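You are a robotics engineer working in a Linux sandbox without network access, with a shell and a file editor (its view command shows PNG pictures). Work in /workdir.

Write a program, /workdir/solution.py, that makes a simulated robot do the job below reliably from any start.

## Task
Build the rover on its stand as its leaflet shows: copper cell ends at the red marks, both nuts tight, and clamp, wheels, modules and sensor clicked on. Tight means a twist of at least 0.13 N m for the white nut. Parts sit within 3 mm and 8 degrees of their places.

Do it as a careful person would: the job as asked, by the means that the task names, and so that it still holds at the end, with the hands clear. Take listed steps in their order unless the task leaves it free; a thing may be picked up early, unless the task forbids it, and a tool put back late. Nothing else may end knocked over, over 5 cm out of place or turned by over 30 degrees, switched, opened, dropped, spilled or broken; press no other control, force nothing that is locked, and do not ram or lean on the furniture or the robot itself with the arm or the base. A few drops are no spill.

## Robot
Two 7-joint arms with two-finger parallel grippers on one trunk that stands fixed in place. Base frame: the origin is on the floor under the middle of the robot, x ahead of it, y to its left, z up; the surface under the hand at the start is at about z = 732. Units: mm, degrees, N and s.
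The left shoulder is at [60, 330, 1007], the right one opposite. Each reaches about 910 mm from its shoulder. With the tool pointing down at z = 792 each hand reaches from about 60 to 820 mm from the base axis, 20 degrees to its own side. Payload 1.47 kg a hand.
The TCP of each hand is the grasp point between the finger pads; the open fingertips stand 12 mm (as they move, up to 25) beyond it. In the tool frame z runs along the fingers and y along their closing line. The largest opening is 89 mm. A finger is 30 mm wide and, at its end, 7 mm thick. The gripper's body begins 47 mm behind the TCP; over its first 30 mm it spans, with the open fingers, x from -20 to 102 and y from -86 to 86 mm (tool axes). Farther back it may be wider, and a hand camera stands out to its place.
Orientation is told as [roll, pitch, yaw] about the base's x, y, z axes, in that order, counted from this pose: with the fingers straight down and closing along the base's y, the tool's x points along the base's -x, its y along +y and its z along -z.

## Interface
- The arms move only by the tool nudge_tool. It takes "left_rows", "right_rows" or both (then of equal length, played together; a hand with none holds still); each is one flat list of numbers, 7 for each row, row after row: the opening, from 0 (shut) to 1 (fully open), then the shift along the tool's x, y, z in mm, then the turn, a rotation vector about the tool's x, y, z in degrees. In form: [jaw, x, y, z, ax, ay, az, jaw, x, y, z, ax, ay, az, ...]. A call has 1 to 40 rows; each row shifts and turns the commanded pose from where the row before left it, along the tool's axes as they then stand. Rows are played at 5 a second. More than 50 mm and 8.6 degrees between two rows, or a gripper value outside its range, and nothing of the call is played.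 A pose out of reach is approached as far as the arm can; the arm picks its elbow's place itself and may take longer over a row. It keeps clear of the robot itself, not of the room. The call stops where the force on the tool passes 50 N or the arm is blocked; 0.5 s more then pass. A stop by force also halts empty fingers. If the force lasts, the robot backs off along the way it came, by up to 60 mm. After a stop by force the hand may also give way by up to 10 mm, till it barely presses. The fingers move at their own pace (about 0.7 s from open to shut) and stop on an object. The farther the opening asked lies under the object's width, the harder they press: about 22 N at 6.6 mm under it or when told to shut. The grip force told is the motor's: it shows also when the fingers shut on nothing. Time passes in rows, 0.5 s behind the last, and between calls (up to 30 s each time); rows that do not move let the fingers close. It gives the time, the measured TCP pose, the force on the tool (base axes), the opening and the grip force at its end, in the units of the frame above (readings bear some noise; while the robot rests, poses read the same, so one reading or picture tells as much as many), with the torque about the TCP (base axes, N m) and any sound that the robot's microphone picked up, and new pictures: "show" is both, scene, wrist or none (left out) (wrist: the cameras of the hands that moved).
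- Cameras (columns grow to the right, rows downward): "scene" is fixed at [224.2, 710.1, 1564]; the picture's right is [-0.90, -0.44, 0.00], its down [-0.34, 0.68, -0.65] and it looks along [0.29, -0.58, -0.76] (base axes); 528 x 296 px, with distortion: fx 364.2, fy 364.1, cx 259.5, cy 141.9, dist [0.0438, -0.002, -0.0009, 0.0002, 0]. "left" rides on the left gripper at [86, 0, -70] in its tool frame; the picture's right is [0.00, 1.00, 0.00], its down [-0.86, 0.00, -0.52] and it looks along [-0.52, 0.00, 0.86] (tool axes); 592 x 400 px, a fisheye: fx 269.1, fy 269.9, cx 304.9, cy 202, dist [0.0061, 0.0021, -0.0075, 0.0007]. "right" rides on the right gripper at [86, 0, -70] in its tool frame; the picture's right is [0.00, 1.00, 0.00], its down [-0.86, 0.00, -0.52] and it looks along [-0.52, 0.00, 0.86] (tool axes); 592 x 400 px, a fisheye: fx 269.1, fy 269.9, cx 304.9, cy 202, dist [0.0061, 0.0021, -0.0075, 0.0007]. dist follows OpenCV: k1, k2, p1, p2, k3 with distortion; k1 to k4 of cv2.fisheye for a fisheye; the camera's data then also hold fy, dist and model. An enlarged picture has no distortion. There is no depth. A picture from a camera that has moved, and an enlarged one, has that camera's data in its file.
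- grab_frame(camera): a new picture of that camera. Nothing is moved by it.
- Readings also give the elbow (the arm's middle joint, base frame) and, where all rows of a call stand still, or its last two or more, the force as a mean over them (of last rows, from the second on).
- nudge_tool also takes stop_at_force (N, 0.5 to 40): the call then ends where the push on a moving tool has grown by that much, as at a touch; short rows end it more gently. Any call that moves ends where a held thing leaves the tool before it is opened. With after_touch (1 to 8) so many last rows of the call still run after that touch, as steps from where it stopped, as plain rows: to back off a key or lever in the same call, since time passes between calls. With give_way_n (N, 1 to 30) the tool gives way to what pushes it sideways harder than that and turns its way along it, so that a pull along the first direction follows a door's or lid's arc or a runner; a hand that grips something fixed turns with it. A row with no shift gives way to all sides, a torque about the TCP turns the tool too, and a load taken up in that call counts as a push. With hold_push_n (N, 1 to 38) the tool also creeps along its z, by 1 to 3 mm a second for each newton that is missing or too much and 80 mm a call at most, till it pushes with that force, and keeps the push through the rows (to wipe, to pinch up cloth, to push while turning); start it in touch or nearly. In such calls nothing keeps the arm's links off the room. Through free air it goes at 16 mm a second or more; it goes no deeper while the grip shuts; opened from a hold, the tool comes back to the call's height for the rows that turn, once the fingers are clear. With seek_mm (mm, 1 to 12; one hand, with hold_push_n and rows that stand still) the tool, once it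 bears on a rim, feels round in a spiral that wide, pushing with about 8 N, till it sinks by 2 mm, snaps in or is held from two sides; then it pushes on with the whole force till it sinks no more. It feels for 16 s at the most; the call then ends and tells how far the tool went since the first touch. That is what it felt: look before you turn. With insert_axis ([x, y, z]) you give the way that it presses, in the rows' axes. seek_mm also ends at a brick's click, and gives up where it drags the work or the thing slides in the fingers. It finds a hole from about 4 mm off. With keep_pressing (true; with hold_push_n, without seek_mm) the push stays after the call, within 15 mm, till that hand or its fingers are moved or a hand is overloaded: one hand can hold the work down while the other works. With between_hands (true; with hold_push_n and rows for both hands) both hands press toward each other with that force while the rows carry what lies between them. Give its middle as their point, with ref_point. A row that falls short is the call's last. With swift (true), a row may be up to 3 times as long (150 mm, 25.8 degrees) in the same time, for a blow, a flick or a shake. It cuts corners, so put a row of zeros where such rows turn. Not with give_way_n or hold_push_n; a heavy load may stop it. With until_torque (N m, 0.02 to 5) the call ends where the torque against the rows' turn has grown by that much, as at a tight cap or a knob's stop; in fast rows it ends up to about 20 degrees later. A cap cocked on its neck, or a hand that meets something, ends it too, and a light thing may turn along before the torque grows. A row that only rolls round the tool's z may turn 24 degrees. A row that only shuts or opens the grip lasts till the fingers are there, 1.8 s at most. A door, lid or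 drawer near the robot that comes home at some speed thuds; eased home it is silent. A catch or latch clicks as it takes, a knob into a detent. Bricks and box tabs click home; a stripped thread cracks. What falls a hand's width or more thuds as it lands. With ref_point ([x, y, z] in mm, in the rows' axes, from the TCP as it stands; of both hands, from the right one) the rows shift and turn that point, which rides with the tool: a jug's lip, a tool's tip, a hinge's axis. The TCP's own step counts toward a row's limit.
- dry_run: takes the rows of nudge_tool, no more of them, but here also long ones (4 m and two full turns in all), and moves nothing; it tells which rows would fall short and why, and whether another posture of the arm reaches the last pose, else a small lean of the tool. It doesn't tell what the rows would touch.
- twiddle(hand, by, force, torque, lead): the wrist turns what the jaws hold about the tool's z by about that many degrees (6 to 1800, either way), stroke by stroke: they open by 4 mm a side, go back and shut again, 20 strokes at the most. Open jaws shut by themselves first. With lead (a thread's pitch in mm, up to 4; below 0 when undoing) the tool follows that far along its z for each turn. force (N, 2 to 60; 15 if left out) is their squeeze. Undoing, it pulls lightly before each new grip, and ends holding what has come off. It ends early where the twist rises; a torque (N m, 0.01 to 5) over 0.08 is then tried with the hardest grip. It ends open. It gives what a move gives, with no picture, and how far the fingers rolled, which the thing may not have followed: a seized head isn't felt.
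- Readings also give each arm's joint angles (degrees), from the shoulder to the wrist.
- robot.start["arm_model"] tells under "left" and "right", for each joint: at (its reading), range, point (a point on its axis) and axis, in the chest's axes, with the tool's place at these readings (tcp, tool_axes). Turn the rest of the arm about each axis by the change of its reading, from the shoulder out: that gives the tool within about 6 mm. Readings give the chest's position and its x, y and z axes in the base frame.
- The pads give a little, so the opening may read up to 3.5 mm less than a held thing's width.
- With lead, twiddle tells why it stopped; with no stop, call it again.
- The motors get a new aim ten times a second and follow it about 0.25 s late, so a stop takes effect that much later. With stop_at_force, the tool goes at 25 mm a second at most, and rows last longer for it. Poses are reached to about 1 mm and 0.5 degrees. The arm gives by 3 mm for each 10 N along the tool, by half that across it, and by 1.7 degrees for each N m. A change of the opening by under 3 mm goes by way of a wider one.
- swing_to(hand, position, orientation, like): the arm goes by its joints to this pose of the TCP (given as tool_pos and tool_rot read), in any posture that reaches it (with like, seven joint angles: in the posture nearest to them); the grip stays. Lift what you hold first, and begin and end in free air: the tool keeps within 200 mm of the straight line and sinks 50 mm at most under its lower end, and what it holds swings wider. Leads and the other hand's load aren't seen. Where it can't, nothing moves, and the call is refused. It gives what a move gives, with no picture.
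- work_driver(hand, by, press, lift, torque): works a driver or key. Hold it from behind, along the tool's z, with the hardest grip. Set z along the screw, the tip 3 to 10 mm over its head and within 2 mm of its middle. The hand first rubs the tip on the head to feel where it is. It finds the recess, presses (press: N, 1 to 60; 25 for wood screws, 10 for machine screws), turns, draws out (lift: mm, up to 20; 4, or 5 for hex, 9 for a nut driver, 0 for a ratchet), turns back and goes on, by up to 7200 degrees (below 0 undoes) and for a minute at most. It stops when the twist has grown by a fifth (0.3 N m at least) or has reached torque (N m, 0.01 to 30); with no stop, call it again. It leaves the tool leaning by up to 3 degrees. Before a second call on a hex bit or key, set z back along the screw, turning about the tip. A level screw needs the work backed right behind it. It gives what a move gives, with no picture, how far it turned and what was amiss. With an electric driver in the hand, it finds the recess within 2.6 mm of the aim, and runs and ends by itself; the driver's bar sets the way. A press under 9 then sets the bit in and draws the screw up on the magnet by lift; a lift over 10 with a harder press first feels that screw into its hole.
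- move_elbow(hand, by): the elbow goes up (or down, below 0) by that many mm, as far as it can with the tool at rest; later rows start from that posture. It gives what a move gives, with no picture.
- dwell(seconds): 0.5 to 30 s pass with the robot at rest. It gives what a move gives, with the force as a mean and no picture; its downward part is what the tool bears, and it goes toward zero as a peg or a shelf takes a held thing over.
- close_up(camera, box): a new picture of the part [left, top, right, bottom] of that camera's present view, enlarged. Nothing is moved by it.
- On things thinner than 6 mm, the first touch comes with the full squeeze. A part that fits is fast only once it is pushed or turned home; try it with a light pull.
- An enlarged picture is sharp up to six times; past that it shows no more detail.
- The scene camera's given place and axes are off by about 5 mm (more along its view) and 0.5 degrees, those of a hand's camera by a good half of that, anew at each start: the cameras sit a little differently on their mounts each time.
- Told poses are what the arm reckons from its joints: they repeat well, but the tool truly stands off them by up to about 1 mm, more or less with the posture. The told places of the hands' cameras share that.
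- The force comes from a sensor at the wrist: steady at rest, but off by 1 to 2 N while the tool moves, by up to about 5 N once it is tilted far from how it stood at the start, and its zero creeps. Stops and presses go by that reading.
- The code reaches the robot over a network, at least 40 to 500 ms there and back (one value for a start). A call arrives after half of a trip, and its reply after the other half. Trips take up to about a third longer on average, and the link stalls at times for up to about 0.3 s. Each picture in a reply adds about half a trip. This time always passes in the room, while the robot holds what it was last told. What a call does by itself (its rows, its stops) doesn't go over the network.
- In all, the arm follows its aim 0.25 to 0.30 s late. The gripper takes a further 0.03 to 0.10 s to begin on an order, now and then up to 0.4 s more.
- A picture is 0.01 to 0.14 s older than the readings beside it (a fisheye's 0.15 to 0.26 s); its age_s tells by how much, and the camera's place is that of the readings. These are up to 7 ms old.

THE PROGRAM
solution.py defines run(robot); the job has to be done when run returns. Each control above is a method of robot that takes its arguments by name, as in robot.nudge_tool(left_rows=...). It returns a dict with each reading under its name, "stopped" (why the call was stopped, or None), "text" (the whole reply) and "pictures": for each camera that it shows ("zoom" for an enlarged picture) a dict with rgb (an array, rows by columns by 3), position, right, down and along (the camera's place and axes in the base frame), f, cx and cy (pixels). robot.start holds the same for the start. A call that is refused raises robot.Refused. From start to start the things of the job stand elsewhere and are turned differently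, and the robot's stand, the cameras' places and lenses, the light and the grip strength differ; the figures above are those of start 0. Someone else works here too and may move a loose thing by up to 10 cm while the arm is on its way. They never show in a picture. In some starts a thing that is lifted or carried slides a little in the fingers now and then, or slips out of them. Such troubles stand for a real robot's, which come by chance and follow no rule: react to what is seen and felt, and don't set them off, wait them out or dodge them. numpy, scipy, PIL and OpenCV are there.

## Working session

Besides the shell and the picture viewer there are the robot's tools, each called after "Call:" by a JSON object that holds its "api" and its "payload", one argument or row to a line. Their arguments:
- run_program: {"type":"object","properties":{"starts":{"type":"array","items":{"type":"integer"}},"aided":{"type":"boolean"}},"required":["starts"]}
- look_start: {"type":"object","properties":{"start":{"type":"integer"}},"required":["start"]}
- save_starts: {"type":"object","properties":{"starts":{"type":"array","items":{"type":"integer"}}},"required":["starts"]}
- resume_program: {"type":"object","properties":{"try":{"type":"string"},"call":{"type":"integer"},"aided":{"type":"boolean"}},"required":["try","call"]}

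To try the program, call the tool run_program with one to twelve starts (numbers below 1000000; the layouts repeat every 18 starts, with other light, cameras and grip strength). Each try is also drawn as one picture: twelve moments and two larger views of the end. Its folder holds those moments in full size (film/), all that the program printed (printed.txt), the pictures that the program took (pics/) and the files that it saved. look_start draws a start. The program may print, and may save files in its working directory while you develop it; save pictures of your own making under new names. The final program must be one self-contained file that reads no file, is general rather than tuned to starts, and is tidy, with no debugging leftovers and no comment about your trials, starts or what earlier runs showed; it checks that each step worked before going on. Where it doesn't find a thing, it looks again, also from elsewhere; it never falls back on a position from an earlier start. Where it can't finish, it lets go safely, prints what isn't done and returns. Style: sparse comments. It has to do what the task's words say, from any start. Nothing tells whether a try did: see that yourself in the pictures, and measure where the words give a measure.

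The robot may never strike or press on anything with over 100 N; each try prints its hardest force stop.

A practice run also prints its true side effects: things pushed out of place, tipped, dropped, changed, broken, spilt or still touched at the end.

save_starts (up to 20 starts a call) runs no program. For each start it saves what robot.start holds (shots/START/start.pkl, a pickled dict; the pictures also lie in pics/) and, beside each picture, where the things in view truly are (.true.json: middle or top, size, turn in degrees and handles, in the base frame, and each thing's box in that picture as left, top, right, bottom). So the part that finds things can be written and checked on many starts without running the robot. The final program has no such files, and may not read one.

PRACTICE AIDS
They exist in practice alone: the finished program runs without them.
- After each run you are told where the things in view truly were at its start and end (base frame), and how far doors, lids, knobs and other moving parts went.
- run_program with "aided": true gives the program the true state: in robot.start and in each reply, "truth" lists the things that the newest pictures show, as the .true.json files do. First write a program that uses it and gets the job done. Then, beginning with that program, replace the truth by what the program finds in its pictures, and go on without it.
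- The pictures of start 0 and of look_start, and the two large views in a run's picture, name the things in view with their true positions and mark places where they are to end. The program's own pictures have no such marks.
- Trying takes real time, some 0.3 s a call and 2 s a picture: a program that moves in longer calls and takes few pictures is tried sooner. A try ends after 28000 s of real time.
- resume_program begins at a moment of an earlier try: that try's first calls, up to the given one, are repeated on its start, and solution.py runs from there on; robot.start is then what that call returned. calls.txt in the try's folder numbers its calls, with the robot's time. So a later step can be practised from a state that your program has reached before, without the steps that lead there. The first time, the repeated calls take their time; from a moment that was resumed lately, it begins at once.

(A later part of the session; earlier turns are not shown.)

```bash
cd /workdir; cat src/k_work.py; cat dev/wrap.py dev/mk.sh dev/main1.py dev/m.py dev/lib.py
```

```text
# ---------------------------------------------------------------- handling parts

class Handler(Bench):
    """Takes, carries and fits parts. grip is the tool's pose on the held part."""

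    def hover(self, part, tool, width):
        top = apply(part.pose, part.kind.corners)[:, 2].max()
        tips = apply(tool, [(x, 0, tip_depth(width)) for x in both(15)])[:, 2].min()
        return max(38.0, top - tips + 14)

    def pick(self, part, grasp):
        hand, kind, others = self.hand, part.kind, self.neighbours(part)
        rise = Z * self.hover(part, grasp.pose @ grasp.grip, grasp.width)
        hand.opening = grasp.opening
        self.travel(shifted(grasp.pose @ grasp.grip, rise))
        view = hand.look(box_points(kind.shape, grasp.pose, 7))
        part.pose = self.confirm(part, grasp.pose, view, others)
        tool = part.pose @ grasp.grip
        aim = hand.command(view, tool)
        hand.move(shifted(aim, rise - 8 * Z))
        if hand.move(shifted(aim, 4 * Z), *(shifted(aim, z * Z) for z in (2, 0)), stop_at_force=5)["stopped"]:
            raise Trouble(f"the fingers met something beside the {kind.name}")
        offset = (inverse(tool) @ hand.pose)[:3, 3] * (1, 0, 1)
        hand.set_opening(max(grasp.width - 10, 0))
        if not grasp.width - 4.5 < hand.gap < grasp.width + 2:
            hand.set_opening(grasp.opening)
            raise Trouble(f"the fingers did not close on the {kind.name}")
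        self.held, self.grip, self.width = part, grasp.grip @ frame(offset), grasp.width
        hand.reach(shifted(aim, 4 * Z), shifted(aim, rise), step=15)
        self.check_hold()

    def confirm(self, part, pose, view, others):
        """The pose of an inspected part as it shows from the hand that is about to take it."""
        kind = part.kind
        if colour_match(kind, pose, view, 4, others)[0][0] < 0.3:
            raise Lost(part, "has gone")
        fit = fit_near(kind, pose, view, others)
        if fit.quality < 0.42:
            raise Trouble(f"the {kind.name} has shifted")
        fit = Fit(kind.shape, fit.pose, [view, part.view], loose_freedoms(kind, fit.pose, view, 1, 3, 1, 2), others, search=False)
        return laid_flat(kind, fit, view, others, self.chassis[2, 3] - STAND).pose

    def check_hold(self):
        if self.hand.gap < max(self.width - 5, 3):
            part, self.held = self.held, None
            raise Lost(part, "slipped out of the fingers")

    def sight_held(self, view):
        """Corrects the grip from a picture of the held part."""
        kind, best = self.held.kind, None
        pivot = shifted(view.tool, view.tool[:3, 2] * (tip_depth(self.width) - 3))
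        for scale in (1, 3):
            pose = view.tool @ inverse(self.grip)
            free = freedoms(view.tool[:3, :3], x=scale, z=0.7 * scale, b=2.5 * scale, y=0.3, a=0.7, c=0.7)
            if kind.spin is not None:
                axis = pose[:3, :3] @ kind.spin
                free[:, 3:] -= np.outer(free[:, 3:] @ axis, axis)
            free[:, :3] += np.radians(np.cross(free[:, 3:], (pose - pivot)[:3, 3]))
            fit = Fit(kind.shape, pose, [view], free)
            if best is None or fit.quality > best.quality + 0.05:
                best = fit
        if best.quality < 0.4:
            raise Trouble(f"the {kind.name} sits askew in the fingers")
        self.grip = inverse(best.pose) @ view.tool
        return best.pose

    def let_go(self, opening, rise):
        hand = self.hand
        self.held.pose, self.held = hand.pose @ inverse(self.grip), None
        hand.set_opening(min(opening, OPEN))
        hand.reach(shifted(hand.aim, 5 * Z), shifted(hand.aim, rise * Z), step=12)

    def put_down(self, goal):
        hand, part, kind = self.hand, self.held, self.held.kind
        floor = self.chassis[2, 3] - STAND
        self.travel(shifted(goal @ self.grip, 25 * Z))
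        self.check_hold()
        view = hand.look(box_points(kind.shape, hand.pose @ inverse(self.grip), 6))
        self.sight_held(view)
        part.pose = kind.resting(goal[:3, :3], np.r_[apply(goal, kind.middle)[:2], floor])
        aim = hand.command(view, part.pose @ self.grip)
        rise = self.hover(part, aim, self.width)
        hand.move(shifted(aim, 12 * Z))
        hand.move(*(shifted(aim, z * Z) for z in (3, 2, 1, 0, -0.6)), stop_at_force=3)
        self.let_go(self.width + 10, rise)
        part.pose = kind.settled(part.pose, floor)

    def line_up(self, goal, way):
        """Brings the tool to a pose, always from the same side, as the joints stick a little."""
        hand = self.hand
        for attempt in range(4):
            error = twist_between(hand.pose, goal)
            if attempt and np.linalg.norm(np.cross(error[:3], way)) < 0.2 and np.linalg.norm(error[3:]) < 0.25:
                return
            aim = moved(hand.aim, error)
            hand.move(shifted(aim, -3 * way), aim, step=4)

    def base_fit(self, job, view):
        """The job's seat as a view shows it."""
        base = job.base and job.base.part
        shape, pose = (base.kind.shape, self.chassis @ base.fitted) if base else (CHASSIS, self.chassis)
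        others = self.assembly(base)[1:]
        fit = Fit(shape, pose, [view], freedoms(x=0.6, y=0.6, c=0.3, z=0.15), others)
        return (fit.pose if fit.quality > 0.35 else pose) @ job.seat

    def bring_to_seat(self, job):
        """Lines the held part up just short of its seat. Gives the tool's pose with the part seated, and the way there."""
        hand, kind = self.hand, job.kind
        seat, way = self.seat_of(job), self.chassis[:3, :3] @ job.way
        back = -way * (job.depth + 3)
        self.travel(shifted(seat @ self.grip, back + 4 * Z))
        self.check_hold()
        view = hand.look([*box_points(kind.shape, hand.pose @ inverse(self.grip), 3), *box_points(kind.shape, seat, 25)])
        view.covers.append((kind.shape, self.sight_held(view)))
        goal = shifted(self.base_fit(job, view) @ self.grip, -job.drop * way)
        self.line_up(shifted(goal, back + job.drop * way), way)
        return goal, way

    def attach(self, job):
        hand = self.hand
        goal, way = self.bring_to_seat(job)

        def short():
            return (goal - hand.pose)[:3, 3] @ way

        def press(force, **options):
            hand.play([STILL] * 6, hold_push_n=force, insert_axis=(way @ hand.aim[:3, :3]).tolist(), **options)

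        hand.move(shifted(hand.aim, way * (short() + 0.7 * (job.drop == 0))), step=1.3, stop_at_force=5)
        if job.kind is NUT:
            return self.tighten(job, goal)
        if short() > job.depth - job.drop - 2.5:
            press(10, seek_mm=3)
        if job.clicks:
            press(20)
        left = short()
        self.let_go(self.width + 5, 45)
        return left

    def tighten(self, job, goal):
        hand = self.hand
        for _ in range(5):
            reply = self.link.call("twiddle", hand=hand.name, by=1080, force=15, torque=0.2, lead=0.8)
            hand.aim = hand.pose
            if reply["stopped"]:
                break
        left = (hand.pose - goal)[2, 3]
        self.let_go(self.width + 8, 45)
        return left

    def verify(self, job, part):
        kind, seat = job.kind, self.seat_of(job)
        view = self.hand.look(box_points(kind.shape, seat, 20))
        axes = self.chassis[:3, :3]
        free = freedoms(axes, x=0.5, y=0.5, z=0.5, a=2, b=2, c=1)
        free = np.vstack([np.r_[axes @ job.way * 2.5, 0, 0, 0], free])
        fit = Fit(kind.shape, seat, [view], free, self.assembly())
        return fit


class Builder(Handler):
    def choose(self, job):
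        """The part to take for a job and its grasp, or else a part in the way and the grasp that moves it aside."""
        parts = self.loose(job.kind)
        if not parts:
            raise Missing(f"no {job.kind.name} was found")
        found = [(part, Planner(self, part).route(job, part.pose, self.hands)) for part in parts]
        best = cheapest(grasp for _, grasp in found)
        if best is None:
            raise Trouble(f"the {job.kind.name} cannot be taken where it lies")
        return next(pair for pair in found if pair[1] is best)

    def fit_part(self, job):
        part, grasp = self.choose(job)
        for _ in range(5):
            self.use(grasp.hand)
            self.inspect(part, split_yaw(grasp.pose @ grasp.grip)[0] + 40 * grasp.hand.side)
            planner = Planner(self, part)
            grasp = planner.route(job, part.pose, [self.hand]) or planner.route(job, part.pose, self.hands)
            if grasp is None:
                raise Trouble(f"the {job.kind.name} cannot be taken where it lies")
            if grasp.hand is not self.hand:
                continue
            self.pick(part, grasp)
            if grasp.goal is None:
                self.attach(job)
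                self.verify(job, part)
                job.part, part.fitted = part, inverse(self.chassis) @ self.seat_of(job)
                return
            self.put_down(grasp.goal)
        raise Trouble(f"the {job.kind.name} would not lie as needed")

# ======== DEV ONLY ========
import os, time, pickle, re, traceback
np.set_printoptions(precision=2,suppress=True,linewidth=200)
_LOG=open('log.txt','w'); _S={'t':0,'n':0,'calls':0,'pics':0}
def log(*a): print('%6.1f'%_S['t'],*a,file=_LOG,flush=True)
def _draw(view,items,name,step=0.8,size=560):
    im=(255*np.clip(view.image/np.percentile(view.image,99.5),0,1)**0.7).astype(np.uint8)[:,:,::-1].copy()
    for k,(s,T) in enumerate(items):
        p,t,n=visible_edges(s,T,view,step,[it for j,it in enumerate(items) if j!=k])
        for u,v in view.project(p): cv2.circle(im,(int(round(u*16)),int(round(v*16))),10,(0,255,0),-1,cv2.LINE_AA,4)
    _S['n']+=1; cv2.putText(im,'%d %s'%(_S['n'],name),(3,18),0,0.6,(0,255,255),2)
    cv2.imwrite('v%03d.jpg'%_S['n'],im,[cv2.IMWRITE_JPEG_QUALITY,88]); return 'v%03d'%_S['n']
def _keep(view,**more):
    pickle.dump(dict(lens=view.lens,rgb=view.rgb,camera=view.camera,tool=view.tool,gap=view.gap,balance=view.balance,**more),open('v%03d.pkl'%_S['n'],'wb'))
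def _wrap(cls,name):
    old=getattr(cls,name)
    def deco(f): setattr(cls,name,lambda self,*a,**k: f(old,self,*a,**k))
    return deco
def _names(things):
    nm={id(k.shape):k.name for k in KINDS}
    return [(nm.get(id(s),'chassis'),T) for s,T in things]
@_wrap(Hand,'view')
def _(old,self,picture):
    v=old(self,picture); v.rgb=picture['rgb']; v.gap=self.gap; v.balance=self.balance; return v
@_wrap(Link,'call')
def _(old,self,control,**k):
    r=old(self,control,**k); _S['calls']+=1; _S['t']=r.get('time_s',_S['t'])
    o=' '.join('%s=%s'%(a[:5],b) for a,b in k.items() if not a.endswith('_rows') and a not in('position','orientation','like','box','camera','insert_axis'))
    if control not in('close_up','grab_frame'):
        h='left' if 'left_rows' in k or k.get('hand')=='left' else 'right'
        extra=[l for l in r['text'].split('\n') if not re.match(r'(left_|right_|chest|time_s|\w+ joints allow)',l) and l.strip()]
        if o or r['stopped'] or VERBOSE: log('   #%d'%_S['calls'],control[:5],o,np.array(r[h+'_tool_pos']),'F',np.array(r[h+'_force']),'gap',r[h+'_finger_gap'],'|',re.sub(r'; the commanded pose.*|the force on the tool changed by|as much as was|\(\w+ hand\)','',' / '.join(extra))[:400])
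    return r
def _rel(A,B):
    D=inverse(A)@B; return np.r_[D[:3,3],turn_of(D[:3,:3])]
_F=[]; _fit=Fit.__init__
def _finit(self,*a,**k): _fit(self,*a,**k); _F.append(self); del _F[:-6]
Fit.__init__=_finit
def _qs(n): return [round(float(f.quality),2) for f in _F[-n:]]
@_wrap(Bench,'get_bearings')
def _(old,self,pose):
    old(self,pose); h=self.hand; log('bearings',h.name,'mount',_rel(np.eye(4),h.mount),'chassis',h.chassis[:3,3],turn_of(h.chassis[:3,:3]),h.balance)
@_wrap(Bench,'search')
def _(old,self,*a,**k):
    n=list(self.parts); r=old(self,*a,**k); log('search',[(p.kind.name,*p.middle.round().astype(int).tolist()) for p in self.parts if p not in n]); return r
@_wrap(Bench,'inspect')
def _(old,self,part,*a):
    before=part.pose; look=self.hand.look; seen=[]
    self.hand.look=lambda *a: seen.append(look(*a)) or seen[-1]
    try: old(self,part,*a)
    finally:
        del self.hand.look
        if seen: log('inspect',part.kind.name,part.middle,'up',part.pose[2,:3],'moved',np.round(apart(before,part.pose),1),_qs(2),_draw(seen[-1],[(part.kind.shape,part.pose)],'inspect')); _keep(seen[-1],kind=part.kind.name,pose=before,others=_names(self.neighbours(part)))
@_wrap(Handler,'confirm')
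def _(old,self,part,pose,view,others):
    new=pose
    try: new=old(self,part,pose,view,others); return new
    finally: log('confirm',_rel(pose,new),_qs(3),_draw(view,[(part.kind.shape,new)],'confirm')); _keep(view,kind=part.kind.name,pose=pose,others=_names(others))
@_wrap(Handler,'pick')
def _(old,self,part,g):
    lean=lambda T:round(np.degrees(np.arctan2(T[2,0],-T[2,2])))
    log('PICK #%d'%_S['calls'],part.kind.name,g.hand.name,'cost %.1f w %.0f open %.0f lean'%(g.cost,g.width,g.opening),lean(g.pose@g.grip),'' if g.goal is None else ('to',lean(g.goal@g.grip),g.goal[:3,3].round()))
    old(self,part,g); log('  picked gap',self.hand.gap,'force',self.hand.reading('grasp_force'))
@_wrap(Handler,'sight_held')
def _(old,self,view):
    g=self.grip; kind=self.held.kind
    try: return old(self,view)
    finally: log('held',_rel(g,self.grip),_qs(2),_draw(view,[(kind.shape,view.tool@inverse(self.grip))],'held')); _keep(view,kind=kind.name,pose=view.tool@inverse(g),others=_names(self.assembly()))
@_wrap(Handler,'base_fit')
def _(old,self,job,view):
    seat=old(self,job,view); base=seat@inverse(job.seat)
    log('base',_rel(self.seat_of(job)@inverse(job.seat),base),_qs(1),_draw(view,[(job.base.kind.shape if job.base else CHASSIS,base)],'base')); return seat
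@_wrap(Handler,'line_up')
def _(old,self,goal,way):
    c=_S['calls']; old(self,goal,way); log('lined',twist_between(self.hand.pose,goal),_S['calls']-c,'goal',goal[:3,3])
@_wrap(Handler,'attach')
def _(old,self,job):
    r=old(self,job); log('attached',r); return r
@_wrap(Handler,'verify')
def _(old,self,job,part):
    look=self.hand.look; seen=[]
    self.hand.look=lambda *a: seen.append(look(*a)) or seen[-1]
    try: return old(self,job,part)
    finally:
        del self.hand.look; f=_F[-1]; C=inverse(self.chassis)
        log('verify',twist_between(C@self.seat_of(job),C@f.pose),_qs(1),_draw(seen[-1],[(part.kind.shape,f.pose)],'verify')); _keep(seen[-1],kind=part.kind.name,pose=self.seat_of(job),others=_names(self.assembly()))
def _known():
    k={n:v for n,v in globals().items() if isinstance(v,(Kind,Shape)) or (isinstance(v,type) and v.__module__==Bench.__module__)}
    k.update({'shape '+x.name:x.shape for x in KINDS}); return k
def save_state(b,jobs,name):
    ids={id(v):n for n,v in _known().items()}; ids[id(b.link.robot)]='robot'
    class P(pickle.Pickler):
        def persistent_id(self,o): return 'none' if isinstance(o,View) else ids.get(id(o))
    r=b.link.readings; b.link.readings={k:v for k,v in r.items() if k!='pictures'}
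    import gzip
    with gzip.open('state_%s.gz'%name,'wb',1) as f: P(f).dump((b,[j.part for j in jobs],dict(_S)))
    b.link.readings=r
def load_state(robot,path,jobs):
    import gzip
    k=_known(); k['robot']=robot; k['none']=None
    class U(pickle.Unpickler):
        def persistent_load(self,n): return k[n]
    b,parts,s=U(gzip.open(path,'rb')).load(); _S.update(s)
    for j,p in zip(jobs,parts): j.part=p
    return b
@_wrap(Hand,'reach')
def _(old,self,*path,**k):
    try: return old(self,*path,**k)
    except Trouble:
        log('REACH',twist_between(self.pose,path[-1]),path[-1][:3,3],self.reading('joint angles'),self.arm.solve(path[-1]),self.link.readings['text'][-300:]); raise
def run(robot):
    try: main(robot)
    except Exception: log(traceback.format_exc()); print('CRASH',traceback.format_exc()[-300:])
#!/bin/bash
# mk.sh [main] : dev build; no argument: final build
cd /workdir; if [ -z "$1" ]; then cat src/*.py > solution.py; else cat src/*.py dev/wrap.py dev/$1.py > solution.py; fi; python3 -m py_compile solution.py && wc -l solution.py
VERBOSE=False
def main(robot):
    b=Builder(robot); jobs=leaflet()
    b.survey()
    key=(int(round(b.chassis[0,3]/50)*50),int(round(b.chassis[1,3]/50)*50))
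    sel={(600,-50):range(0,5),(500,-50):range(5,10),(500,0):range(10,16)}.get(key,range(16))
    for k in sel:
        save_state(b,jobs,_S['calls']); job=jobs[k]; log('=====',job.name,'#%d'%_S['calls'],'cpu %.0f'%time.process_time())
        for attempt in range(2):
            try: b.fit_part(job); break
            except Trouble as e:
                log('TROUBLE',e); print(job.name,e)
                if b.held: b.let_go(b.width+8,40)
                else: b.hand.aim=b.hand.pose; b.hand.move(shifted(b.hand.aim,50*Z))
    b.park(); print('done',_S,time.process_time())
import sys,cv2,numpy as np
cols,size=int(sys.argv[1]),int(sys.argv[2]); ims=[]; d=''
for a in sys.argv[3:]:
    if ':' in a: d,a=a.split(':'); d='runs/%03d_start%s/'%(int(d.split('_')[0]),d.split('_')[1])
    f=d+'v%03d.jpg'%int(a) if a.isdigit() else d+'pics/%03d_zoom.png'%int(a[1:]) if a[0]=='z' and a[1:].isdigit() else a
    im=cv2.imread(f); s=size/max(im.shape[:2]); im=cv2.resize(im,None,fx=s,fy=s,interpolation=cv2.INTER_AREA)
    ims.append(cv2.copyMakeBorder(im,0,size-im.shape[0],0,size-im.shape[1],0))
while len(ims)%cols: ims.append(ims[0]*0)
cv2.imwrite('/tmp/a.png',np.vstack([np.hstack(ims[i:i+cols]) for i in range(0,len(ims),cols)]))
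import pickle, sys, time, glob, os
os.environ['OMP_NUM_THREADS']='1'
for f in sorted(glob.glob('/workdir/src/*.py')): exec(compile(open(f).read(),f,'exec'))
np.set_printoptions(precision=2,suppress=True,linewidth=170)
def L(f): return pickle.load(open(f,'rb'))
STARTS=(1,3,4,5,7,8,13,14,15,17)
def D(s): return L(f'/workdir/runs/007_start{s}/data.pkl')
def mkview(p,mount=np.eye(4)):
    told=told_camera(p); v=View(p,told@mount); v.told=told; v.tool=told@inverse(CAMERA)
    if 'gap' in p: v.covers=[(fingers(p['gap']),v.tool)]
    return v
def draw(view, items, name=None, step=0.7,size=None):
    im=(255*np.clip(view.image/np.percentile(view.image,99.5),0,1)**0.7).astype(np.uint8)[:,:,::-1].copy()
    for k,(s,T) in enumerate(items):
        p,t,n=visible_edges(s,T,view,step,[it for j,it in enumerate(items) if j!=k])
        for u,v in view.project(p): cv2.circle(im,(int(round(u*16)),int(round(v*16))),10,(0,255,0),-1,cv2.LINE_AA,4)
    if size: im=cv2.resize(im,None,fx=size/im.shape[1],fy=size/im.shape[1],interpolation=cv2.INTER_AREA)
    if name: cv2.imwrite(name,im)
    return im
def montage(ims,cols,name='/tmp/a.png'):
    ims=list(ims); H=max(i.shape[0] for i in ims); W=max(i.shape[1] for i in ims)
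    ims=[cv2.copyMakeBorder(i,0,H-i.shape[0],0,W-i.shape[1],0) for i in ims]
    while len(ims)%cols: ims.append(ims[0]*0)
    cv2.imwrite(name,np.vstack([np.hstack(ims[i:i+cols]) for i in range(0,len(ims),cols)]))
def label(im,t): cv2.putText(im,str(t),(3,14),0,0.45,(0,255,255),1); return im
NAMES={'gear motor':'motor','battery holder':'holder','dry cell':'cell','deck board':'deck','motor clamp':'clamp','rover wheel':'wheel','white nut':'nut','driver module':'driver','controller module':'controller','range sensor':'sensor'}
SH={k.name:k.shape for k in KINDS}; KD={k.name:k for k in KINDS}
def truth_pose(t):
    k=NAMES[t['name']]; lo,hi=SH[k].extent()
    return frame(t['centre'],turn(Z*t['yaw']))@frame(-(lo+hi)/2)
BAL=np.float32([1.04,1,0.92])
def balance_of(p,mount,C):
    v=View(p,told_camera(p)@mount,BAL); a=np.radians(np.arange(0,360,2))
    P=C+np.stack([np.outer([75,85,95,105],np.cos(a)),np.outer([120,130,140,150],np.sin(a)),np.full((4,180),-26.)],-1)
    c=v.sample(P)[v.shows(P)]; c=c[classify(c)[TABLE]>.3]; c=np.median(c/c[:,1:2],0)/MAT_COLOUR
    return np.float32(BAL*c/c[1])
def mkview(p,mount=np.eye(4),bal=BAL):
    told=told_camera(p); v=View(p,told@mount,bal); v.told=told; v.tool=told@inverse(CAMERA)
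    if 'gap' in p: v.covers=[(fingers(p['gap']),v.tool)]
    return v
PAL=np.float32([(120,130,130),(90,130,170),(0,0,0),(255,255,255),(160,120,120),(0,120,255),(0,80,160),(0,0,255),(0,255,255),(0,200,0),(200,200,0),(255,60,0),(255,0,160)])
def paint(t):
    t=t*np.float32([1,.8,1,1,.35,1,.99,1,1,1,1,1,1]).reshape(-1,*[1]*(t.ndim-1))
    return np.uint8(np.where(t.max(0)[...,None]>.3,PAL[t.argmax(0)],(80,0,80)))
class Rb: pass
def state(path):
    if 'load_state' not in globals():
        src=open('/workdir/dev/wrap.py').read(); exec('import pickle\n_S={}\n'+src[src.index('def _known'):src.index("@_wrap(Hand,'reach')")],globals())
    jobs=leaflet(); return load_state(Rb(),path,jobs),jobs
def kept(path):
    d=L(path); v=View(dict(d['lens'],rgb=d['rgb']),d['camera'],d['balance']); v.tool=d['tool']; v.covers=[(fingers(d['gap']),v.tool)]
    return v,KD[d['kind']],d['pose'],[(SH.get(n,CHASSIS),T) for n,T in d['others']]
```

View /workdir/start0/pics/000_scene.png

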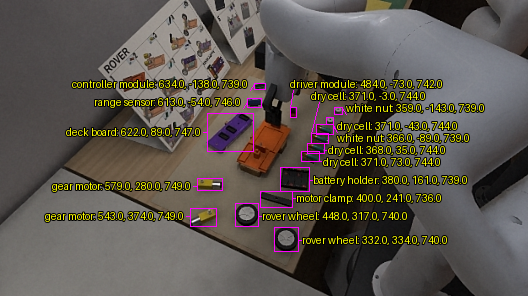

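```bash
cd /workdir; cat dev/main2.py; ls runs/010_start8 | head -20; cut -c1-220 runs/010_start8/log.txt | head -120
```

```text
VERBOSE=False
def main(robot):
    b=Builder(robot); pose=b.find_chassis(); rng=np.random.default_rng(0); h=b.hand; b.get_bearings(pose); C=h.chassis; out=[]
    def shot(tag):
        v=h.look(box_points(CHASSIS,C,2)); f=Fit(CHASSIS,C,[v],freedoms(x=1,y=1,c=0.3,z=0.01))
        out.append((tag,h.aim.copy(),h.pose,v.tool,C@inverse(f.pose)@v.tool,h.reading('joint angles')))
        log(tag,'aim',h.aim[:3,3]-top[:3,3],'pos-aim',(h.pose-h.aim)[:3,3],'cam-aim',(v.tool-h.aim)[:3,3],'img-aim',(out[-1][4]-h.aim)[:2,3])
    for yaw in (-170,-80,0):
        top=frame(C[:3,3]+(0,0,85),hand_axes(yaw)); b.travel(top); shot('arrive')
        for k in range(8 if yaw==-170 else 2):
            h.move(shifted(h.aim,np.r_[rng.uniform(-1,1,2),0])); shot('small')
        if yaw==-170:
            b.link.call('dwell',seconds=2); shot('dwell')
        for k in range(4 if yaw==-170 else 2):
            g=shifted(top,np.r_[rng.uniform(-1,1,2),0]); h.move(shifted(g,8*Z),shifted(g,8*Z),g,step=3); shot('bob')
        for k in range(2): h.move(shifted(h.aim,-4*Z),step=1.3); shot('down')
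calls.txt
film
film.png
log.txt
pics
printed.txt
solution.py
state_108.gz
state_129.gz
state_163.gz
state_44.gz
state_76.gz
v001.jpg
v001.pkl
v002.jpg
v002.pkl
v003.jpg
v003.pkl
v004.jpg
v004.pkl
   2.6    #1 swing {'hand': 'left'} [ 379.5  420.1 1049.7] F [0.2 0.  0.1] gap 88.7 | 
   5.4    #2 swing {'hand': 'right'} [ 380.1 -420.  1050.1] F [ 0.5 -0.2  0.2] gap 88.7 | 
  30.0 bearings right mount [ 0.16  1.32  2.41  0.06 -0.03 -0.02] chassis [600.8  -50.15 755.64] [  0.06   0.09 -90.06] [1.01 1.   0.96]
  72.9 bearings left mount [ 0.39  4.72  6.22 -0.18 -0.02  0.02] chassis [600.07 -48.85 758.21] [ -0.02   0.12 -90.02] [1.05 1.   0.93]
  90.7 search [('deck', 742, 45, 745), ('wheel', 568, 195, 740), ('wheel', 470, 177, 740), ('motor', 704, 215, 749), ('motor', 722, 161, 749), ('holder', 452, 1, 739), ('cell', 472, -193, 742), ('cell', 426, -101, 742), 
  90.7 ===== left motor #44 cpu 10
  99.0 inspect motor [723.07 160.89 748.63] up [0. 0. 1.] moved [1.  2.1] [0.66, 0.62] v001
  99.0 PICK #46 motor left cost 5.1 w 64 open 77 lean -25 ('to', 50, array([532.,  97., 742.]))
 102.9 confirm [-0.36  0.17 -0.05  0.03  0.01  0.07] [0.75, 0.63, 0.69] v002
 107.9    #50 nudge {'stop_at_force': 5} [723.3 169.6 759.6] F [0.4 0.3 0.2] gap 76.8 | left joints allow a turn about the tool's z of: [290.0, -100.0]
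 111.4   picked gap 64.0 force 21.7
 119.2 held [ 1.99 -0.12 -0.52  0.05  0.57 -0.29] [0.67, 0.68] v003
 123.5    #56 nudge {'stop_at_force': 3} [545.5 118.6 759.1] F [0.3 0.4 2.3] gap 64.0 | left joints allow a turn about the tool's z of: [90.0, -310.0]
 134.8 inspect motor [542.15 114.07 743.04] up [ 0.   -1.    0.02] moved [2.  1.3] [0.68, 0.66] v004
 134.8 PICK #60 motor left cost 0.0 w 18 open 31 lean 0 
 141.4 confirm [-0.65 -0.08  0.11 -0.22  0.33  0.29] [0.74, 0.66, 0.74] v005
 146.2    #64 nudge {'stop_at_force': 5} [539.4 106.8 765.9] F [0.2 0.  0.7] gap 30.4 | left joints allow a turn about the tool's z of: [210.0, -220.0]
 149.4   picked gap 18.1 force 23.7
 153.0 held [ 0.72  0.15  0.2  -0.07  0.24 -0.14] [0.67, 0.67] v006
 153.0 base [-0.03  0.28  0.1  -0.   -0.    0.14] [0.71] v007
 160.0 lined [ 0.67  0.69 -0.1  -0.17  0.15 -0.24] 4 goal [633.17  -0.51 801.1 ]
 162.3    #73 nudge {'stop_at_force': 5} [633.4  -1.4 795.2] F [-0.3  0.4  0.8] gap 18.1 | left joints allow a turn about the tool's z of: [130.0, -260.0] / stopped in row 7 (left hand): the force on the tool changed by 
 166.0 attached 3.1012890637956274
 166.0 verify [ 0.35 -1.31  0.2   2.67 -2.6   0.47] [0.7] v008
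 166.0 ===== right motor #76 cpu 13
 170.8 inspect motor [703.   212.11 748.71] up [-0.  0.  1.] moved [3.2 1.4] [0.65, 0.63] v009
 170.8 PICK #78 motor left cost 5.0 w 64 open 77 lean 60 ('to', -15, array([540., 127., 742.]))
 176.1 confirm [ 0.23  0.48 -0.07 -0.05  0.03  0.17] [0.7, 0.59, 0.64] v010
 181.2    #82 nudge {'stop_at_force': 5} [701.2 223.6 756.9] F [-0.2  0.2  0.5] gap 76.8 | left joints allow a turn about the tool's z of: [50.0, -310.0]
 184.4   picked gap 64.0 force 21.7
 188.4 held [ 1.5  -0.04 -0.77  0.18 -0.13 -0.16] [0.79, 0.8] v011
 192.7    #88 nudge {'stop_at_force': 3} [540.5 104.4 761.2] F [-0.2  0.1  2.5] gap 64.0 | left joints allow a turn about the tool's z of: [140.0, -270.0]
 199.1 inspect motor [540.19 107.1  742.91] up [-0.01  1.    0.01] moved [4.2 0.9] [0.64, 0.63] v012
 199.1 PICK #92 motor left cost 0.0 w 18 open 31 lean -1 
 203.3 confirm [-0.21 -0.02  0.21  0.49 -0.13  0.56] [0.74, 0.66, 0.73] v013
 208.0    #96 nudge {'stop_at_force': 5} [542.3 114.1 765.8] F [-0.2  0.2  0.3] gap 30.8 | left joints allow a turn about the tool's z of: [240.0, -190.0]
 211.3   picked gap 18.1 force 23.4
 215.9 held [ 0.95  0.04 -0.16  0.06  0.38 -0.08] [0.71, 0.72] v014
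 215.9 base [-0.15 -0.59  0.04 -0.   -0.    0.8 ] [0.68] v015
 222.8 lined [-0.33  0.29 -0.34  0.19  0.14 -0.04] 4 goal [565.87  -1.71 801.56]
 225.5    #105 nudge {'stop_at_force': 5} [566.7  -2.5 794.8] F [-0.2  0.4  1.1] gap 18.1 | left joints allow a turn about the tool's z of: [150.0, -260.0] / stopped in row 9 (left hand): the force on the tool changed by
 229.0 attached 2.2381123724582905
 229.0 verify [ 0.88  1.23 -0.47 -1.04 -2.28 -0.06] [0.69] v016
 229.0 ===== clamp #108 cpu 16
 237.3 inspect clamp [643.67 102.59 736.71] up [-0.07 -0.    1.  ] moved [  3.2 178. ] [0.89, 0.89] v017
 237.3 PICK #110 clamp left cost 0.2 w 16 open 29 lean 0 
 245.5 confirm [ 1.01 -0.51 -0.04  0.19 -4.09 -0.03] [0.93, 0.78, 0.92] v018
 250.1    #114 nudge {'stop_at_force': 5} [645.   91.4 759.4] F [-0.3  0.3  0.4] gap 28.9 | left joints allow a turn about the tool's z of: [140.0, -260.0]
 253.3   picked gap 16.0 force 24.0
 257.5 held [ 0.84  0.06  0.67  0.05  0.04 -0.06] [0.74, 0.75] v019
 257.5 base [-0.24  1.11  0.07  0.    0.   -0.31] [0.65] v020
 264.3 lined [-0.2  -0.5   0.05 -0.28 -0.24 -0.17] 4 goal [614.2    2.2  818.95]
 266.4    #123 nudge {'stop_at_force': 5} [614.3   2.6 816.1] F [-0.7  0.3  1.1] gap 16.0 | left joints allow a turn about the tool's z of: [220.0, -170.0] / stopped in row 6 (left hand): the force on the tool changed by
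 270.5    #124 nudge {'hold_push_n': 10, 'insert_axis': [0.005415676524934085, 0.005820050839045791, 0.9999683982286681], 'seek_mm': 3} [612.9   2.5 809.6] F [-0.7  0.   1.7] gap 16.0 | left joints allow a turn about the
 272.7    #125 nudge {'hold_push_n': 20, 'insert_axis': [0.003658293581207563, -0.009871100089135559, 0.999944587600285]} [613.3   1.9 808.7] F [-9.8  5.7 20.1] gap 16.0 | left joints allow a turn about the tool's z of: 
 278.5 attached 1.7534459901680144
 278.5 verify [-0.18  0.72  1.21 -0.13 -1.83 -0.73] [0.89] v021
 278.5 ===== left wheel #129 cpu 17
 285.5 inspect wheel [569.03 193.68 740.19] up [ 0. -0.  1.] moved [1.8 0. ] [0.88, 0.88] v022
 285.5 PICK #131 wheel left cost 4.3 w 56 open 69 lean -30 ('to', 60, array([576., 164., 760.]))
 290.4 confirm [-0.33 -0.31 -0.08 -0.03  0.09 -0.  ] [0.82, 0.86, 0.81] v023
 295.0    #135 nudge {'stop_at_force': 5} [569.5 192.9 762.3] F [-0.2  0.3  0.7] gap 68.8 | left joints allow a turn about the tool's z of: [130.0, -290.0]
 298.3   picked gap 56.0 force 21.9
 302.4 held [ 1.21 -0.01  0.69 -0.03 -0.14  0.02] [0.78, 0.78] v024
 306.8    #141 nudge {'stop_at_force': 3} [591.2 190.1 760.2] F [0.1 0.6 0.2] gap 56.0 | left joints allow a turn about the tool's z of: [80.0, -320.0]
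 314.4 inspect wheel [579.99 170.89 760.15] up [ 1. -0.  0.] moved [1.2 0.2] [0.66, 0.67] v025
 314.4 PICK #145 wheel left cost 0.0 w 56 open 69 lean 0 
 320.6 confirm [ 0.08 -0.    0.09 -0.18  0.02 -0.  ] [0.73, 0.72, 0.76] v026
 325.6    #149 nudge {'stop_at_force': 5} [582.7 174.2 775.5] F [-0.2  0.5  0.3] gap 68.8 | left joints allow a turn about the tool's z of: [290.0, -130.0]
 328.9   picked gap 55.7 force 21.0
 332.2 held [ 2.06  0.06  0.49  0.   -0.32 -0.1 ] [0.75, 0.75] v027
 332.2 base [-0.38  0.32  0.02  0.    0.   -0.03] [0.68] v028
 339.3 lined [-0.13 -0.02 -0.43  0.17 -0.09  0.44] 4 goal [675.17  22.38 784.07]
 342.6    #158 nudge {'stop_at_force': 5} [661.6  22.8 784.1] F [-0.3  0.2  0.6] gap 55.7 | left joints allow a turn about the tool's z of: [220.0, -170.0]
 344.8    #159 nudge {'hold_push_n': 20, 'insert_axis': [-0.9999752038026105, 0.005556176032939553, 0.004326741015958275]} [657.3  23.6 788.4] F [19.1 -3.6 -2.7] gap 55.7 | left joints allow a turn about the tool's z of:
 350.7 attached -4.8742367981099575
 350.7 verify [ 0.44 -6.13  0.24 -0.55 -0.01 -0.19] [0.38] v029
 350.7 ===== right wheel #163 cpu 22
 356.9 inspect wheel [472.02 176.97 740.21] up [0. 0. 1.] moved [2. 0.] [0.85, 0.85] v030
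 356.9 PICK #165 wheel left cost 4.4 w 56 open 69 lean -30 ('to', 60, array([536., 164., 760.]))
 361.8 confirm [ 0.11 -0.17 -0.02 -0.04 -0.04  0.  ] [0.82, 0.84, 0.84] v031
 366.5    #169 nudge {'stop_at_force': 5} [472.8 176.  762. ] F [0.2 0.6 0.5] gap 68.8 | left joints allow a turn about the tool's z of: [270.0, -160.0]
 369.8   picked gap 55.3 force 21.2
 376.5 held [ 1.53 -0.01 -0.01  0.17 -0.2  -0.1 ] [0.78, 0.79] v032
 380.8    #175 nudge {'stop_at_force': 3} [553.1 190.7 760.3] F [0.9 0.3 1.7] gap 55.3 | left joints allow a turn about the tool's z of: [90.0, -330.0]
 392.6 inspect wheel [544.08 170.22 760.17] up [ 1. -0. -0.] moved [2.9 0.6] [0.73, 0.74] v033
 392.6 PICK #179 wheel left cost 0.0 w 56 open 69 lean 0 
 400.9 confirm [ 0.49 -0.05 -0.09 -0.17  0.04 -0.  ] [0.61, 0.65, 0.64] v034
 406.0    #183 nudge {'stop_at_force': 5} [548.5 176.8 775.6] F [-0.2  0.5  0.5] gap 69.5 | left joints allow a turn about the tool's z of: [110.0, -320.0]
 410.1   picked gap 54.0 force 23.6
 415.2 held [0. 0. 0. 0. 0. 0.] [0.36, 0.38] v035
 415.2 TROUBLE the wheel sits askew in the fingers
 422.8 inspect wheel [531.82  22.37 774.8 ] up [-0.01  1.    0.01] moved [0. 0.] [0.36, 0.41] v036
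 422.8 TROUBLE the wheel is not where it was
 433.7    #195 swing {'hand': 'left'} [ 380.2  420.2 1050.1] F [-0.1  0.6  0.7] gap 88.7 | 
```

```bash
cd /workdir; sed -n '/^VERBOSE/,$p' runs/011_start8/solution.py; cut -c1-200 runs/011_start8/log.txt | head -40
```

```text
VERBOSE=False
def main(robot):
    b=Builder(robot); pose=b.find_chassis(); rng=np.random.default_rng(0)
    for h in b.hands[::-1]:
        b.use(h); h.opening=0
        for yaw,lean in ((170,25),(100,-20),(30,0)):
            b.travel(frame(pose[:3,3]+(0,0,110),hand_axes(h.side*yaw,lean))); v=h.look(); D=inverse(h.pose)@v.told; log('cam',D[:3,3],turn_of(CAMERA[:3,:3].T@D[:3,:3]))
        for yaw in (90,180):
            spot=frame(np.r_[pose[:2,3]+(0,-25),758+24+10],hand_axes(h.side*yaw)); b.travel(spot)
            h.play([STILL]*6,hold_push_n=4); log('touch',h.pose[2,3]-758)
            h.move(shifted(h.aim,10*Z))
        top=shifted(spot,60*Z)
        for mode in ('plain','gain','bob','side'):
          for rep in range(2):
            h.move(shifted(top,np.r_[rng.uniform(-30,30,2),20]),top); goal=shifted(top,np.r_[rng.uniform(-1.5,1.5,2),-4]); out=[]
            for k in range(5):
                e=twist_between(h.pose,goal); aim=moved(h.aim,e*(0.6 if mode=='gain' and k else 1))
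                if mode=='bob': h.move(shifted(aim,6*Z),shifted(aim,6*Z),aim,step=3)
                elif mode=='side': h.move(shifted(aim,(3,3,3)),shifted(aim,(3,3,3)),aim,step=3)
                else: h.move(aim)
                out.append(twist_between(h.pose,goal)[:2].round(1))
            e=twist_between(h.pose,goal); a=twist_between(h.pose,h.aim)
            dr=[]
            for k in range(2): h.move(shifted(h.aim,-4*Z),step=1.3); dr.append(twist_between(h.pose,goal)[:2].round(1))
            log(mode,*out,'rot',e[3:].round(1),'aim-pose',a[:3].round(1),'down',*dr)
   2.6    #1 swing hand=left [ 379.5  420.1 1049.7] F [0.2 0.  0.1] gap 88.7 | 
   5.4    #2 swing hand=right [ 380.1 -420.  1050.1] F [ 0.5 -0.2  0.2] gap 88.7 | 
  13.3 cam [ 85.72   0.94 -69.02] [ 0.05 -0.04 -0.08]
  17.9 cam [ 85.62  -0.01 -68.69] [ 0.13 -0.02 -0.08]
  22.0 cam [ 85.98  -0.75 -69.15] [ 0.09  0.02 -0.06]
  27.9    #12 nudge hold_=4 [604.5 -72.7 782.4] F [-0.2  0.1  2.4] gap 0.0 | 
  27.9 touch 24.399999999999977
  35.5    #15 nudge hold_=4 [604.9 -72.5 782.3] F [-1.1 -0.7  3.4] gap 0.0 | 
  35.5 touch 24.299999999999955
  49.4 plain [0.  0.1] [0.1 0. ] [0.1 0. ] [0.2 0. ] [ 0.  -0.3] rot [ 0.  -0.1  0. ] aim-pose [1.3 0.6 1.8] down [-0.2 -0.3] [-0.2 -0.3]
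  61.8 plain [-0.9 -0.3] [0.4 1. ] [ 0.5 -0.4] [-0.8 -0.5] [0.4 0.7] rot [-0.  -0.1  0.1] aim-pose [0.9 0.9 2.5] down [0.3 0.4] [0.2 0.3]
  74.1 gain [-0.8  0. ] [ 0.5 -0.1] [ 0.4 -0.1] [-0.6 -0.3] [0.3 0.3] rot [0.5 0.5 0.1] aim-pose [1.2 0.6 2.1] down [-0.2  0.2] [-0.1  0. ]
  86.6 gain [ 0.1 -0.4] [0.2 0.6] [ 0.2 -0.7] [0.2 0.7] [-0.  -0.6] rot [0. 0. 0.] aim-pose [1.  0.3 2.7] down [-0.4 -0.6] [ 0.2 -0.1]
 102.9 bob [-0.  -0.5] [0.2 0.7] [-0.8 -0.5] [0.6 0.2] [-0.4  0.2] rot [0. 0. 0.] aim-pose [0.4 0.9 2.7] down [-0.2  0.1] [0.1 0.2]
 119.9 bob [-0.1 -0.1] [-0.2 -0.2] [-0.2  0.8] [ 0.2 -0.4] [ 0.2 -0.2] rot [0. 0. 0.] aim-pose [0.6 0.6 3. ] down [ 0.2 -0.3] [ 0.  -0.5]
 136.2 side [-0.8 -0.2] [ 0.6 -0.1] [-0.6  0.1] [ 0.1 -0.6] [0.2 0.3] rot [0. 0. 0.] aim-pose [0.4 0.7 2.2] down [0.1 0.4] [0.2 0.3]
 152.3 side [-0.   0.2] [-0.4  0.1] [ 0.2 -0.2] [-0.1  0.4] [0.1 0.1] rot [0. 0. 0.] aim-pose [0.3 0.9 2.6] down [-0.  -0.2] [ 0.1 -0.1]
 162.9 cam [ 86.8   -0.44 -70.34] [ 0.1  -0.02 -0.06]
 168.2 REACH [ 2.2  -0.4   0.6   4.62  1.32 -7.34] [604. -48. 868.] [ 34.   72.   25.8  19.9 -32.4 102.9 -30.9] (array([[ 41.51,  70.15,  -8.26,  22.87,  -5.72, 100.59, -42.83]]), array([inf])) _gap: 
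right_grasp_force: 0.0
right_joint angles: [-7.5, -29.1, -6.3, 130.6, -3.4, 78.4, -72.6]
right_elbow: [-36.9, -322.9, 1287.9]
left joints allow a turn about the tool's z of: [140.0, -210.0]
chest position: [-0.0, 0.1, 1007.2]
chest axes: [[1.0, 0.0, 0.0], [0.0, 1.0, 0.0], [0.0, 0.0, 1.0]]
 168.2 Traceback (most recent call last):
  File "solution.py", line 1699, in run
    try: main(robot)
         ~~~~^^^^^^^
  File "solution.py", line 1707, in main
    b.travel(frame(pose[:3,3]+(0,0,110),hand_axes(h.side*yaw,lean))); v=h.look(); D=inverse(h.pose)@v.told; log('cam',D[:3,3],turn_of(CAMERA[:3,:3].T@D[:3,:3]))
    ~~~~~~~~^^^^^^^^^^^^^^^^^^^^^^^^^^^^^^^^^^^^^^^^^^^^^^^^^^^^^^^^
  File "solution.py", line 1133, in travel
    hand.reach(*path, goal, step=40.0 if held is None else 30.0)
    ~~~~~~~~~~^^^^^^^^^^^^^^^^^^^^^^^^^^^^^^^^^^^^^^^^^^^^^^^^^^
  File "solution.py", line 1604, in <lambda>
    def deco(f): setattr(cls,name,lambda self,*a,**k: f(old,self,*a,**k))
                                                      ~^^^^^^^^^^^^^^^^^
  File "solution.py", line 1695, in _
    try: return old(self,*path,**k)
```

```bash
cd /workdir; sed -e "s/'insert_axis': \[[^]]*\]//; s/[a-z]* joints allow a turn about the tool's z of: \[[^]]*\]//" runs/010_start3/log.txt | cut -c1-330 | sed -n '5,75p'
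```

```text
  71.2 search [('deck', 639, -17, 747), ('wheel', 463, 217, 742), ('wheel', 343, 245, 742), ('motor', 551, 219, 750), ('motor', 583, 133, 750), ('holder', 403, 61, 741), ('cell', 317, -17, 744), ('cell', 367, -153, 744), ('cell', 359, -81, 744), ('cell', 387, -31, 744), ('driver', 509, -145, 744), ('controller', 495, -229, 741),
  71.2 ===== deck #44 cpu 10
  77.7 inspect deck [640.05 -18.66 748.09] up [ 0. -0.  1.] moved [2.3 1.1] [0.38, 0.6] v001
  77.7 PICK #46 deck left cost 0.0 w 14 open 27 lean 0 
  81.3 confirm [-0.14  0.1   0.53  0.32  0.15 -0.05] [0.6, 0.62, 0.58] v002
  84.8    #50 nudge {'stop_at_force': 5} [638.5 -20.9 773.1] F [-0.2  0.   0.4] gap 27.0 | 
  87.5   picked gap 15.6 force 26.9
  90.5 held [ 0.8   0.41  0.7  -0.04  1.12 -0.02] [0.5, 0.49] v003
  90.5 base [-0.15  0.1  -0.08  0.   -0.    0.01] [0.61] v004
  95.7 lined [-0.36  0.25 -0.48 -0.21 -0.21 -0.26] 4 goal [500.34 -41.55 826.72]
  98.7    #59 nudge {'stop_at_force': 5} [500.8 -41.7 813.4] F [-0.3 -0.3  0.6] gap 15.6 |  / stopped in row 13 (left hand): the force on the tool changed by as much as was asked; the commanded pose now lies on the row's line, as far along as the tool got
 101.9 attached 0.6836390197832336
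 101.9 verify [0.56 1.69 0.15 0.06 0.2  0.11] [0.54] v005
 101.9 ===== rear nut #62 cpu 11
 111.3 inspect nut [ 441.71 -188.46  739.25] up [ 0. -0.  1.] moved [2.3 0. ] [0.89, 0.89] v006
 111.3 PICK #66 nut right cost 0.0 w 21 open 34 lean 0 
 114.2 confirm [-0.29 -0.32  0.   -0.   -0.01  0.  ] [0.89, 0.83, 0.89] v007
 117.7    #70 nudge {'stop_at_force': 5} [ 441.  -188.4  767.1] F [ 0.1 -0.3 -0.4] gap 33.4 | 
 120.3   picked gap 20.9 force 24.7
 123.6 held [ 0.97 -0.2   1.42  0.21 -0.64 -0.  ] [0.77, 0.79] v008
 123.6 base [ 0.99  0.19 -0.08  0.   -0.    0.21] [0.75] v009
 128.9 lined [ 0.15  0.29 -0.42  0.19  0.24  0.26] 4 goal [502.65  26.79 829.58]
 131.0    #79 nudge {'stop_at_force': 5} [501.9  27.1 824.1] F [-0.8  0.  -0.1] gap 20.9 |  / stopped in row 8 (right hand): the force on the tool changed by as much as was asked; the commanded pose now lies on the row's line, as far along as the tool got
 191.3    #80 twidd {'hand': 'right', 'by': 1080, 'force': 15, 'torque': 0.2, 'lead': 0.8} [502.7  27.  824.3] F [ 0.2 -0.3 -0.3] gap 31.5 | fingers rolled: 1010.0 / strokes: 7
 260.5    #81 twidd {'hand': 'right', 'by': 1080, 'force': 15, 'torque': 0.2, 'lead': 0.8} [502.4  27.  821.4] F [ 0.  -0.2 -0.4] gap 31.5 | fingers rolled: 940.0 / strokes: 6
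 294.0    #82 twidd {'hand': 'right', 'by': 1080, 'force': 15, 'torque': 0.2, 'lead': 0.8} [503.2  26.8 821.9] F [-0.4 -0.4 -0.4] gap 31.9 | fingers rolled: 239.0 / strokes: 4 / stopped: the twist at the wrist rose to the torque asked for
 297.2 attached 3.3227978890643044
 297.2 verify [ 0.08  0.58  0.98 -0.03 -1.49  0.  ] [0.79] v010
 297.2 ===== front nut #85 cpu 13
 300.9 inspect nut [ 482.56 -273.74  739.25] up [-0. -0.  1.] moved [1.6 0. ] [0.9, 0.9] v011
 300.9 PICK #87 nut right cost 0.5 w 21 open 34 lean 0 
 303.3 confirm [ 0.12 -0.37 -0.    0.   -0.03  0.  ] [0.89, 0.83, 0.89] v012
 306.7    #91 nudge {'stop_at_force': 5} [ 482.2 -274.8  767.2] F [-0.3 -0.5 -0.1] gap 33.8 | 
 309.6   picked gap 20.9 force 24.5
 312.9    #94 nudge {} [ 495.7 -118.6  844.3] F [-0.5  0.6 -0.9] gap 10.6 |  / stopped in row 14 (right hand): the held thing left the tool; the commanded pose is now the measured one
 312.9 REACH [  5.02  43.19  -9.09   0.18   0.03 -19.14] [500.72 -75.41 835.21] [ 20.5  12.3   5.6 123.4  -2.   44.3   8.4] (array([[ 30.02,  17.24,  -0.02, 118.1 ,  -0.02,  44.67,  30.17]]), array([0.])) 8, 1282.0]

chest position: [0.1, 0.2, 1006.9]
chest axes: [[1.0, 0.0002, -0.0001], [-0.0002, 1.0, -0.0002], [0.0001, 0.0002, 1.0]]
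stopped in row 14 (right hand): the held thing left the tool; the commanded pose is now the measured one
 312.9 TROUBLE the right hand did not arrive (stopped in row 14 (right hand): the held thing left the tool; the commanded pose is now the measured one)
 319.8 inspect nut [ 496.39 -118.47  816.35] up [ 0. -0.  1.] moved [0. 0.] [0.22, 0.26] v013
 319.8 TROUBLE the nut is not where it was
 321.4 ===== driver #99 cpu 14
 329.3 inspect driver [ 507.02 -145.07  742.38] up [-0. -0.  1.] moved [2.3 7.8] [0.83, 0.83] v014
 329.3 PICK #101 driver right cost 3.7 w 19 open 32 lean -20 ('to', -20, array([ 601., -161.,  734.]))
 333.4 confirm [ 0.21  1.   -0.02 -0.03  0.02 -0.06] [0.89, 0.67, 0.89] v015
 337.0    #105 nudge {'stop_at_force': 5} [ 510.  -152.8  764.2] F [-0.4 -0.3 -0.4] gap 31.9 | 
 339.6   picked gap 19.4 force 22.4
 342.9 held [ 1.62 -0.46  0.91 -0.35 -1.55  0.12] [0.78, 0.79] v016
 346.1    #111 nudge {'stop_at_force': 3} [ 604.8 -169.1  763.8] F [-0.2 -0.2 -0.2] gap 19.4 | 
 351.8 inspect driver [ 600.48 -161.12  742.42] up [0.01 0.   1.  ] moved [0.9 0.4] [0.81, 0.81] v017
 351.8 PICK #115 driver right cost 0.0 w 36 open 49 lean 0 
 357.6 confirm [-0.31  0.37  0.01 -0.11  0.85  0.05] [0.79, 0.71, 0.79] v018
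 361.1    #119 nudge {'stop_at_force': 5} [ 599.8 -162.3  760.7] F [-0.3 -0.3 -0.3] gap 48.6 | 
 363.9   picked gap 36.1 force 25.3
 367.0 held [ 1.12 -0.25  0.82 -0.13  0.73  0.01] [0.72, 0.72] v019
 367.0 base [-0.3   0.57 -0.11 -0.    0.   -0.06] [0.63] v020
 372.1 lined [ 0.23 -0.17  0.54 -0.29 -0.23  0.09] 4 goal [501.93  -6.97 823.44]
 374.6    #128 nudge {'stop_at_force': 5} [501.6  -6.9 815.6] F [-0.2  0.5  0.1] gap 36.1 |  / heard: snap / stopped in row 9 (right hand): the force on the tool changed by as much as was asked; the commanded pose now lies on the row's line, as far along as the tool got
 376.4    #129 nudge {'hold_push_n': 20, } [501.8  -6.7 815.5] F [-8.8 -7.3 20.4] gap 36.1 | 
 380.6 attached 1.5650060704211723
 380.6 verify [-0.88  0.85  0.44 -0.11  0.08 -0.1 ] [0.86] v021
 380.6 ===== controller #133 cpu 17
 388.8 inspect controller [ 494.97 -229.58  739.12] up [-0.  0.  1.] moved [1.7 4.1] [0.87, 0.85] v022
 388.8 PICK #135 controller right cost 1.2 w 36 open 49 lean 12 
 396.8 confirm [-0.39  0.15  0.1  -0.06 -0.09 -0.1 ] [0.89, 0.84, 0.88] v023
 400.3    #139 nudge {'stop_at_force': 5} [ 494.6 -235.9  762.9] F [-0.3 -0.1 -0.1] gap 48.6 | 
 402.9   picked gap 36.1 force 24.2
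 409.8 held [ 0.22 -0.27  0.69 -0.15  0.87  0.07] [0.8, 0.8] v024
 409.8 base [-0.08  0.38 -0.1  -0.    0.   -0.08] [0.71] v025
```

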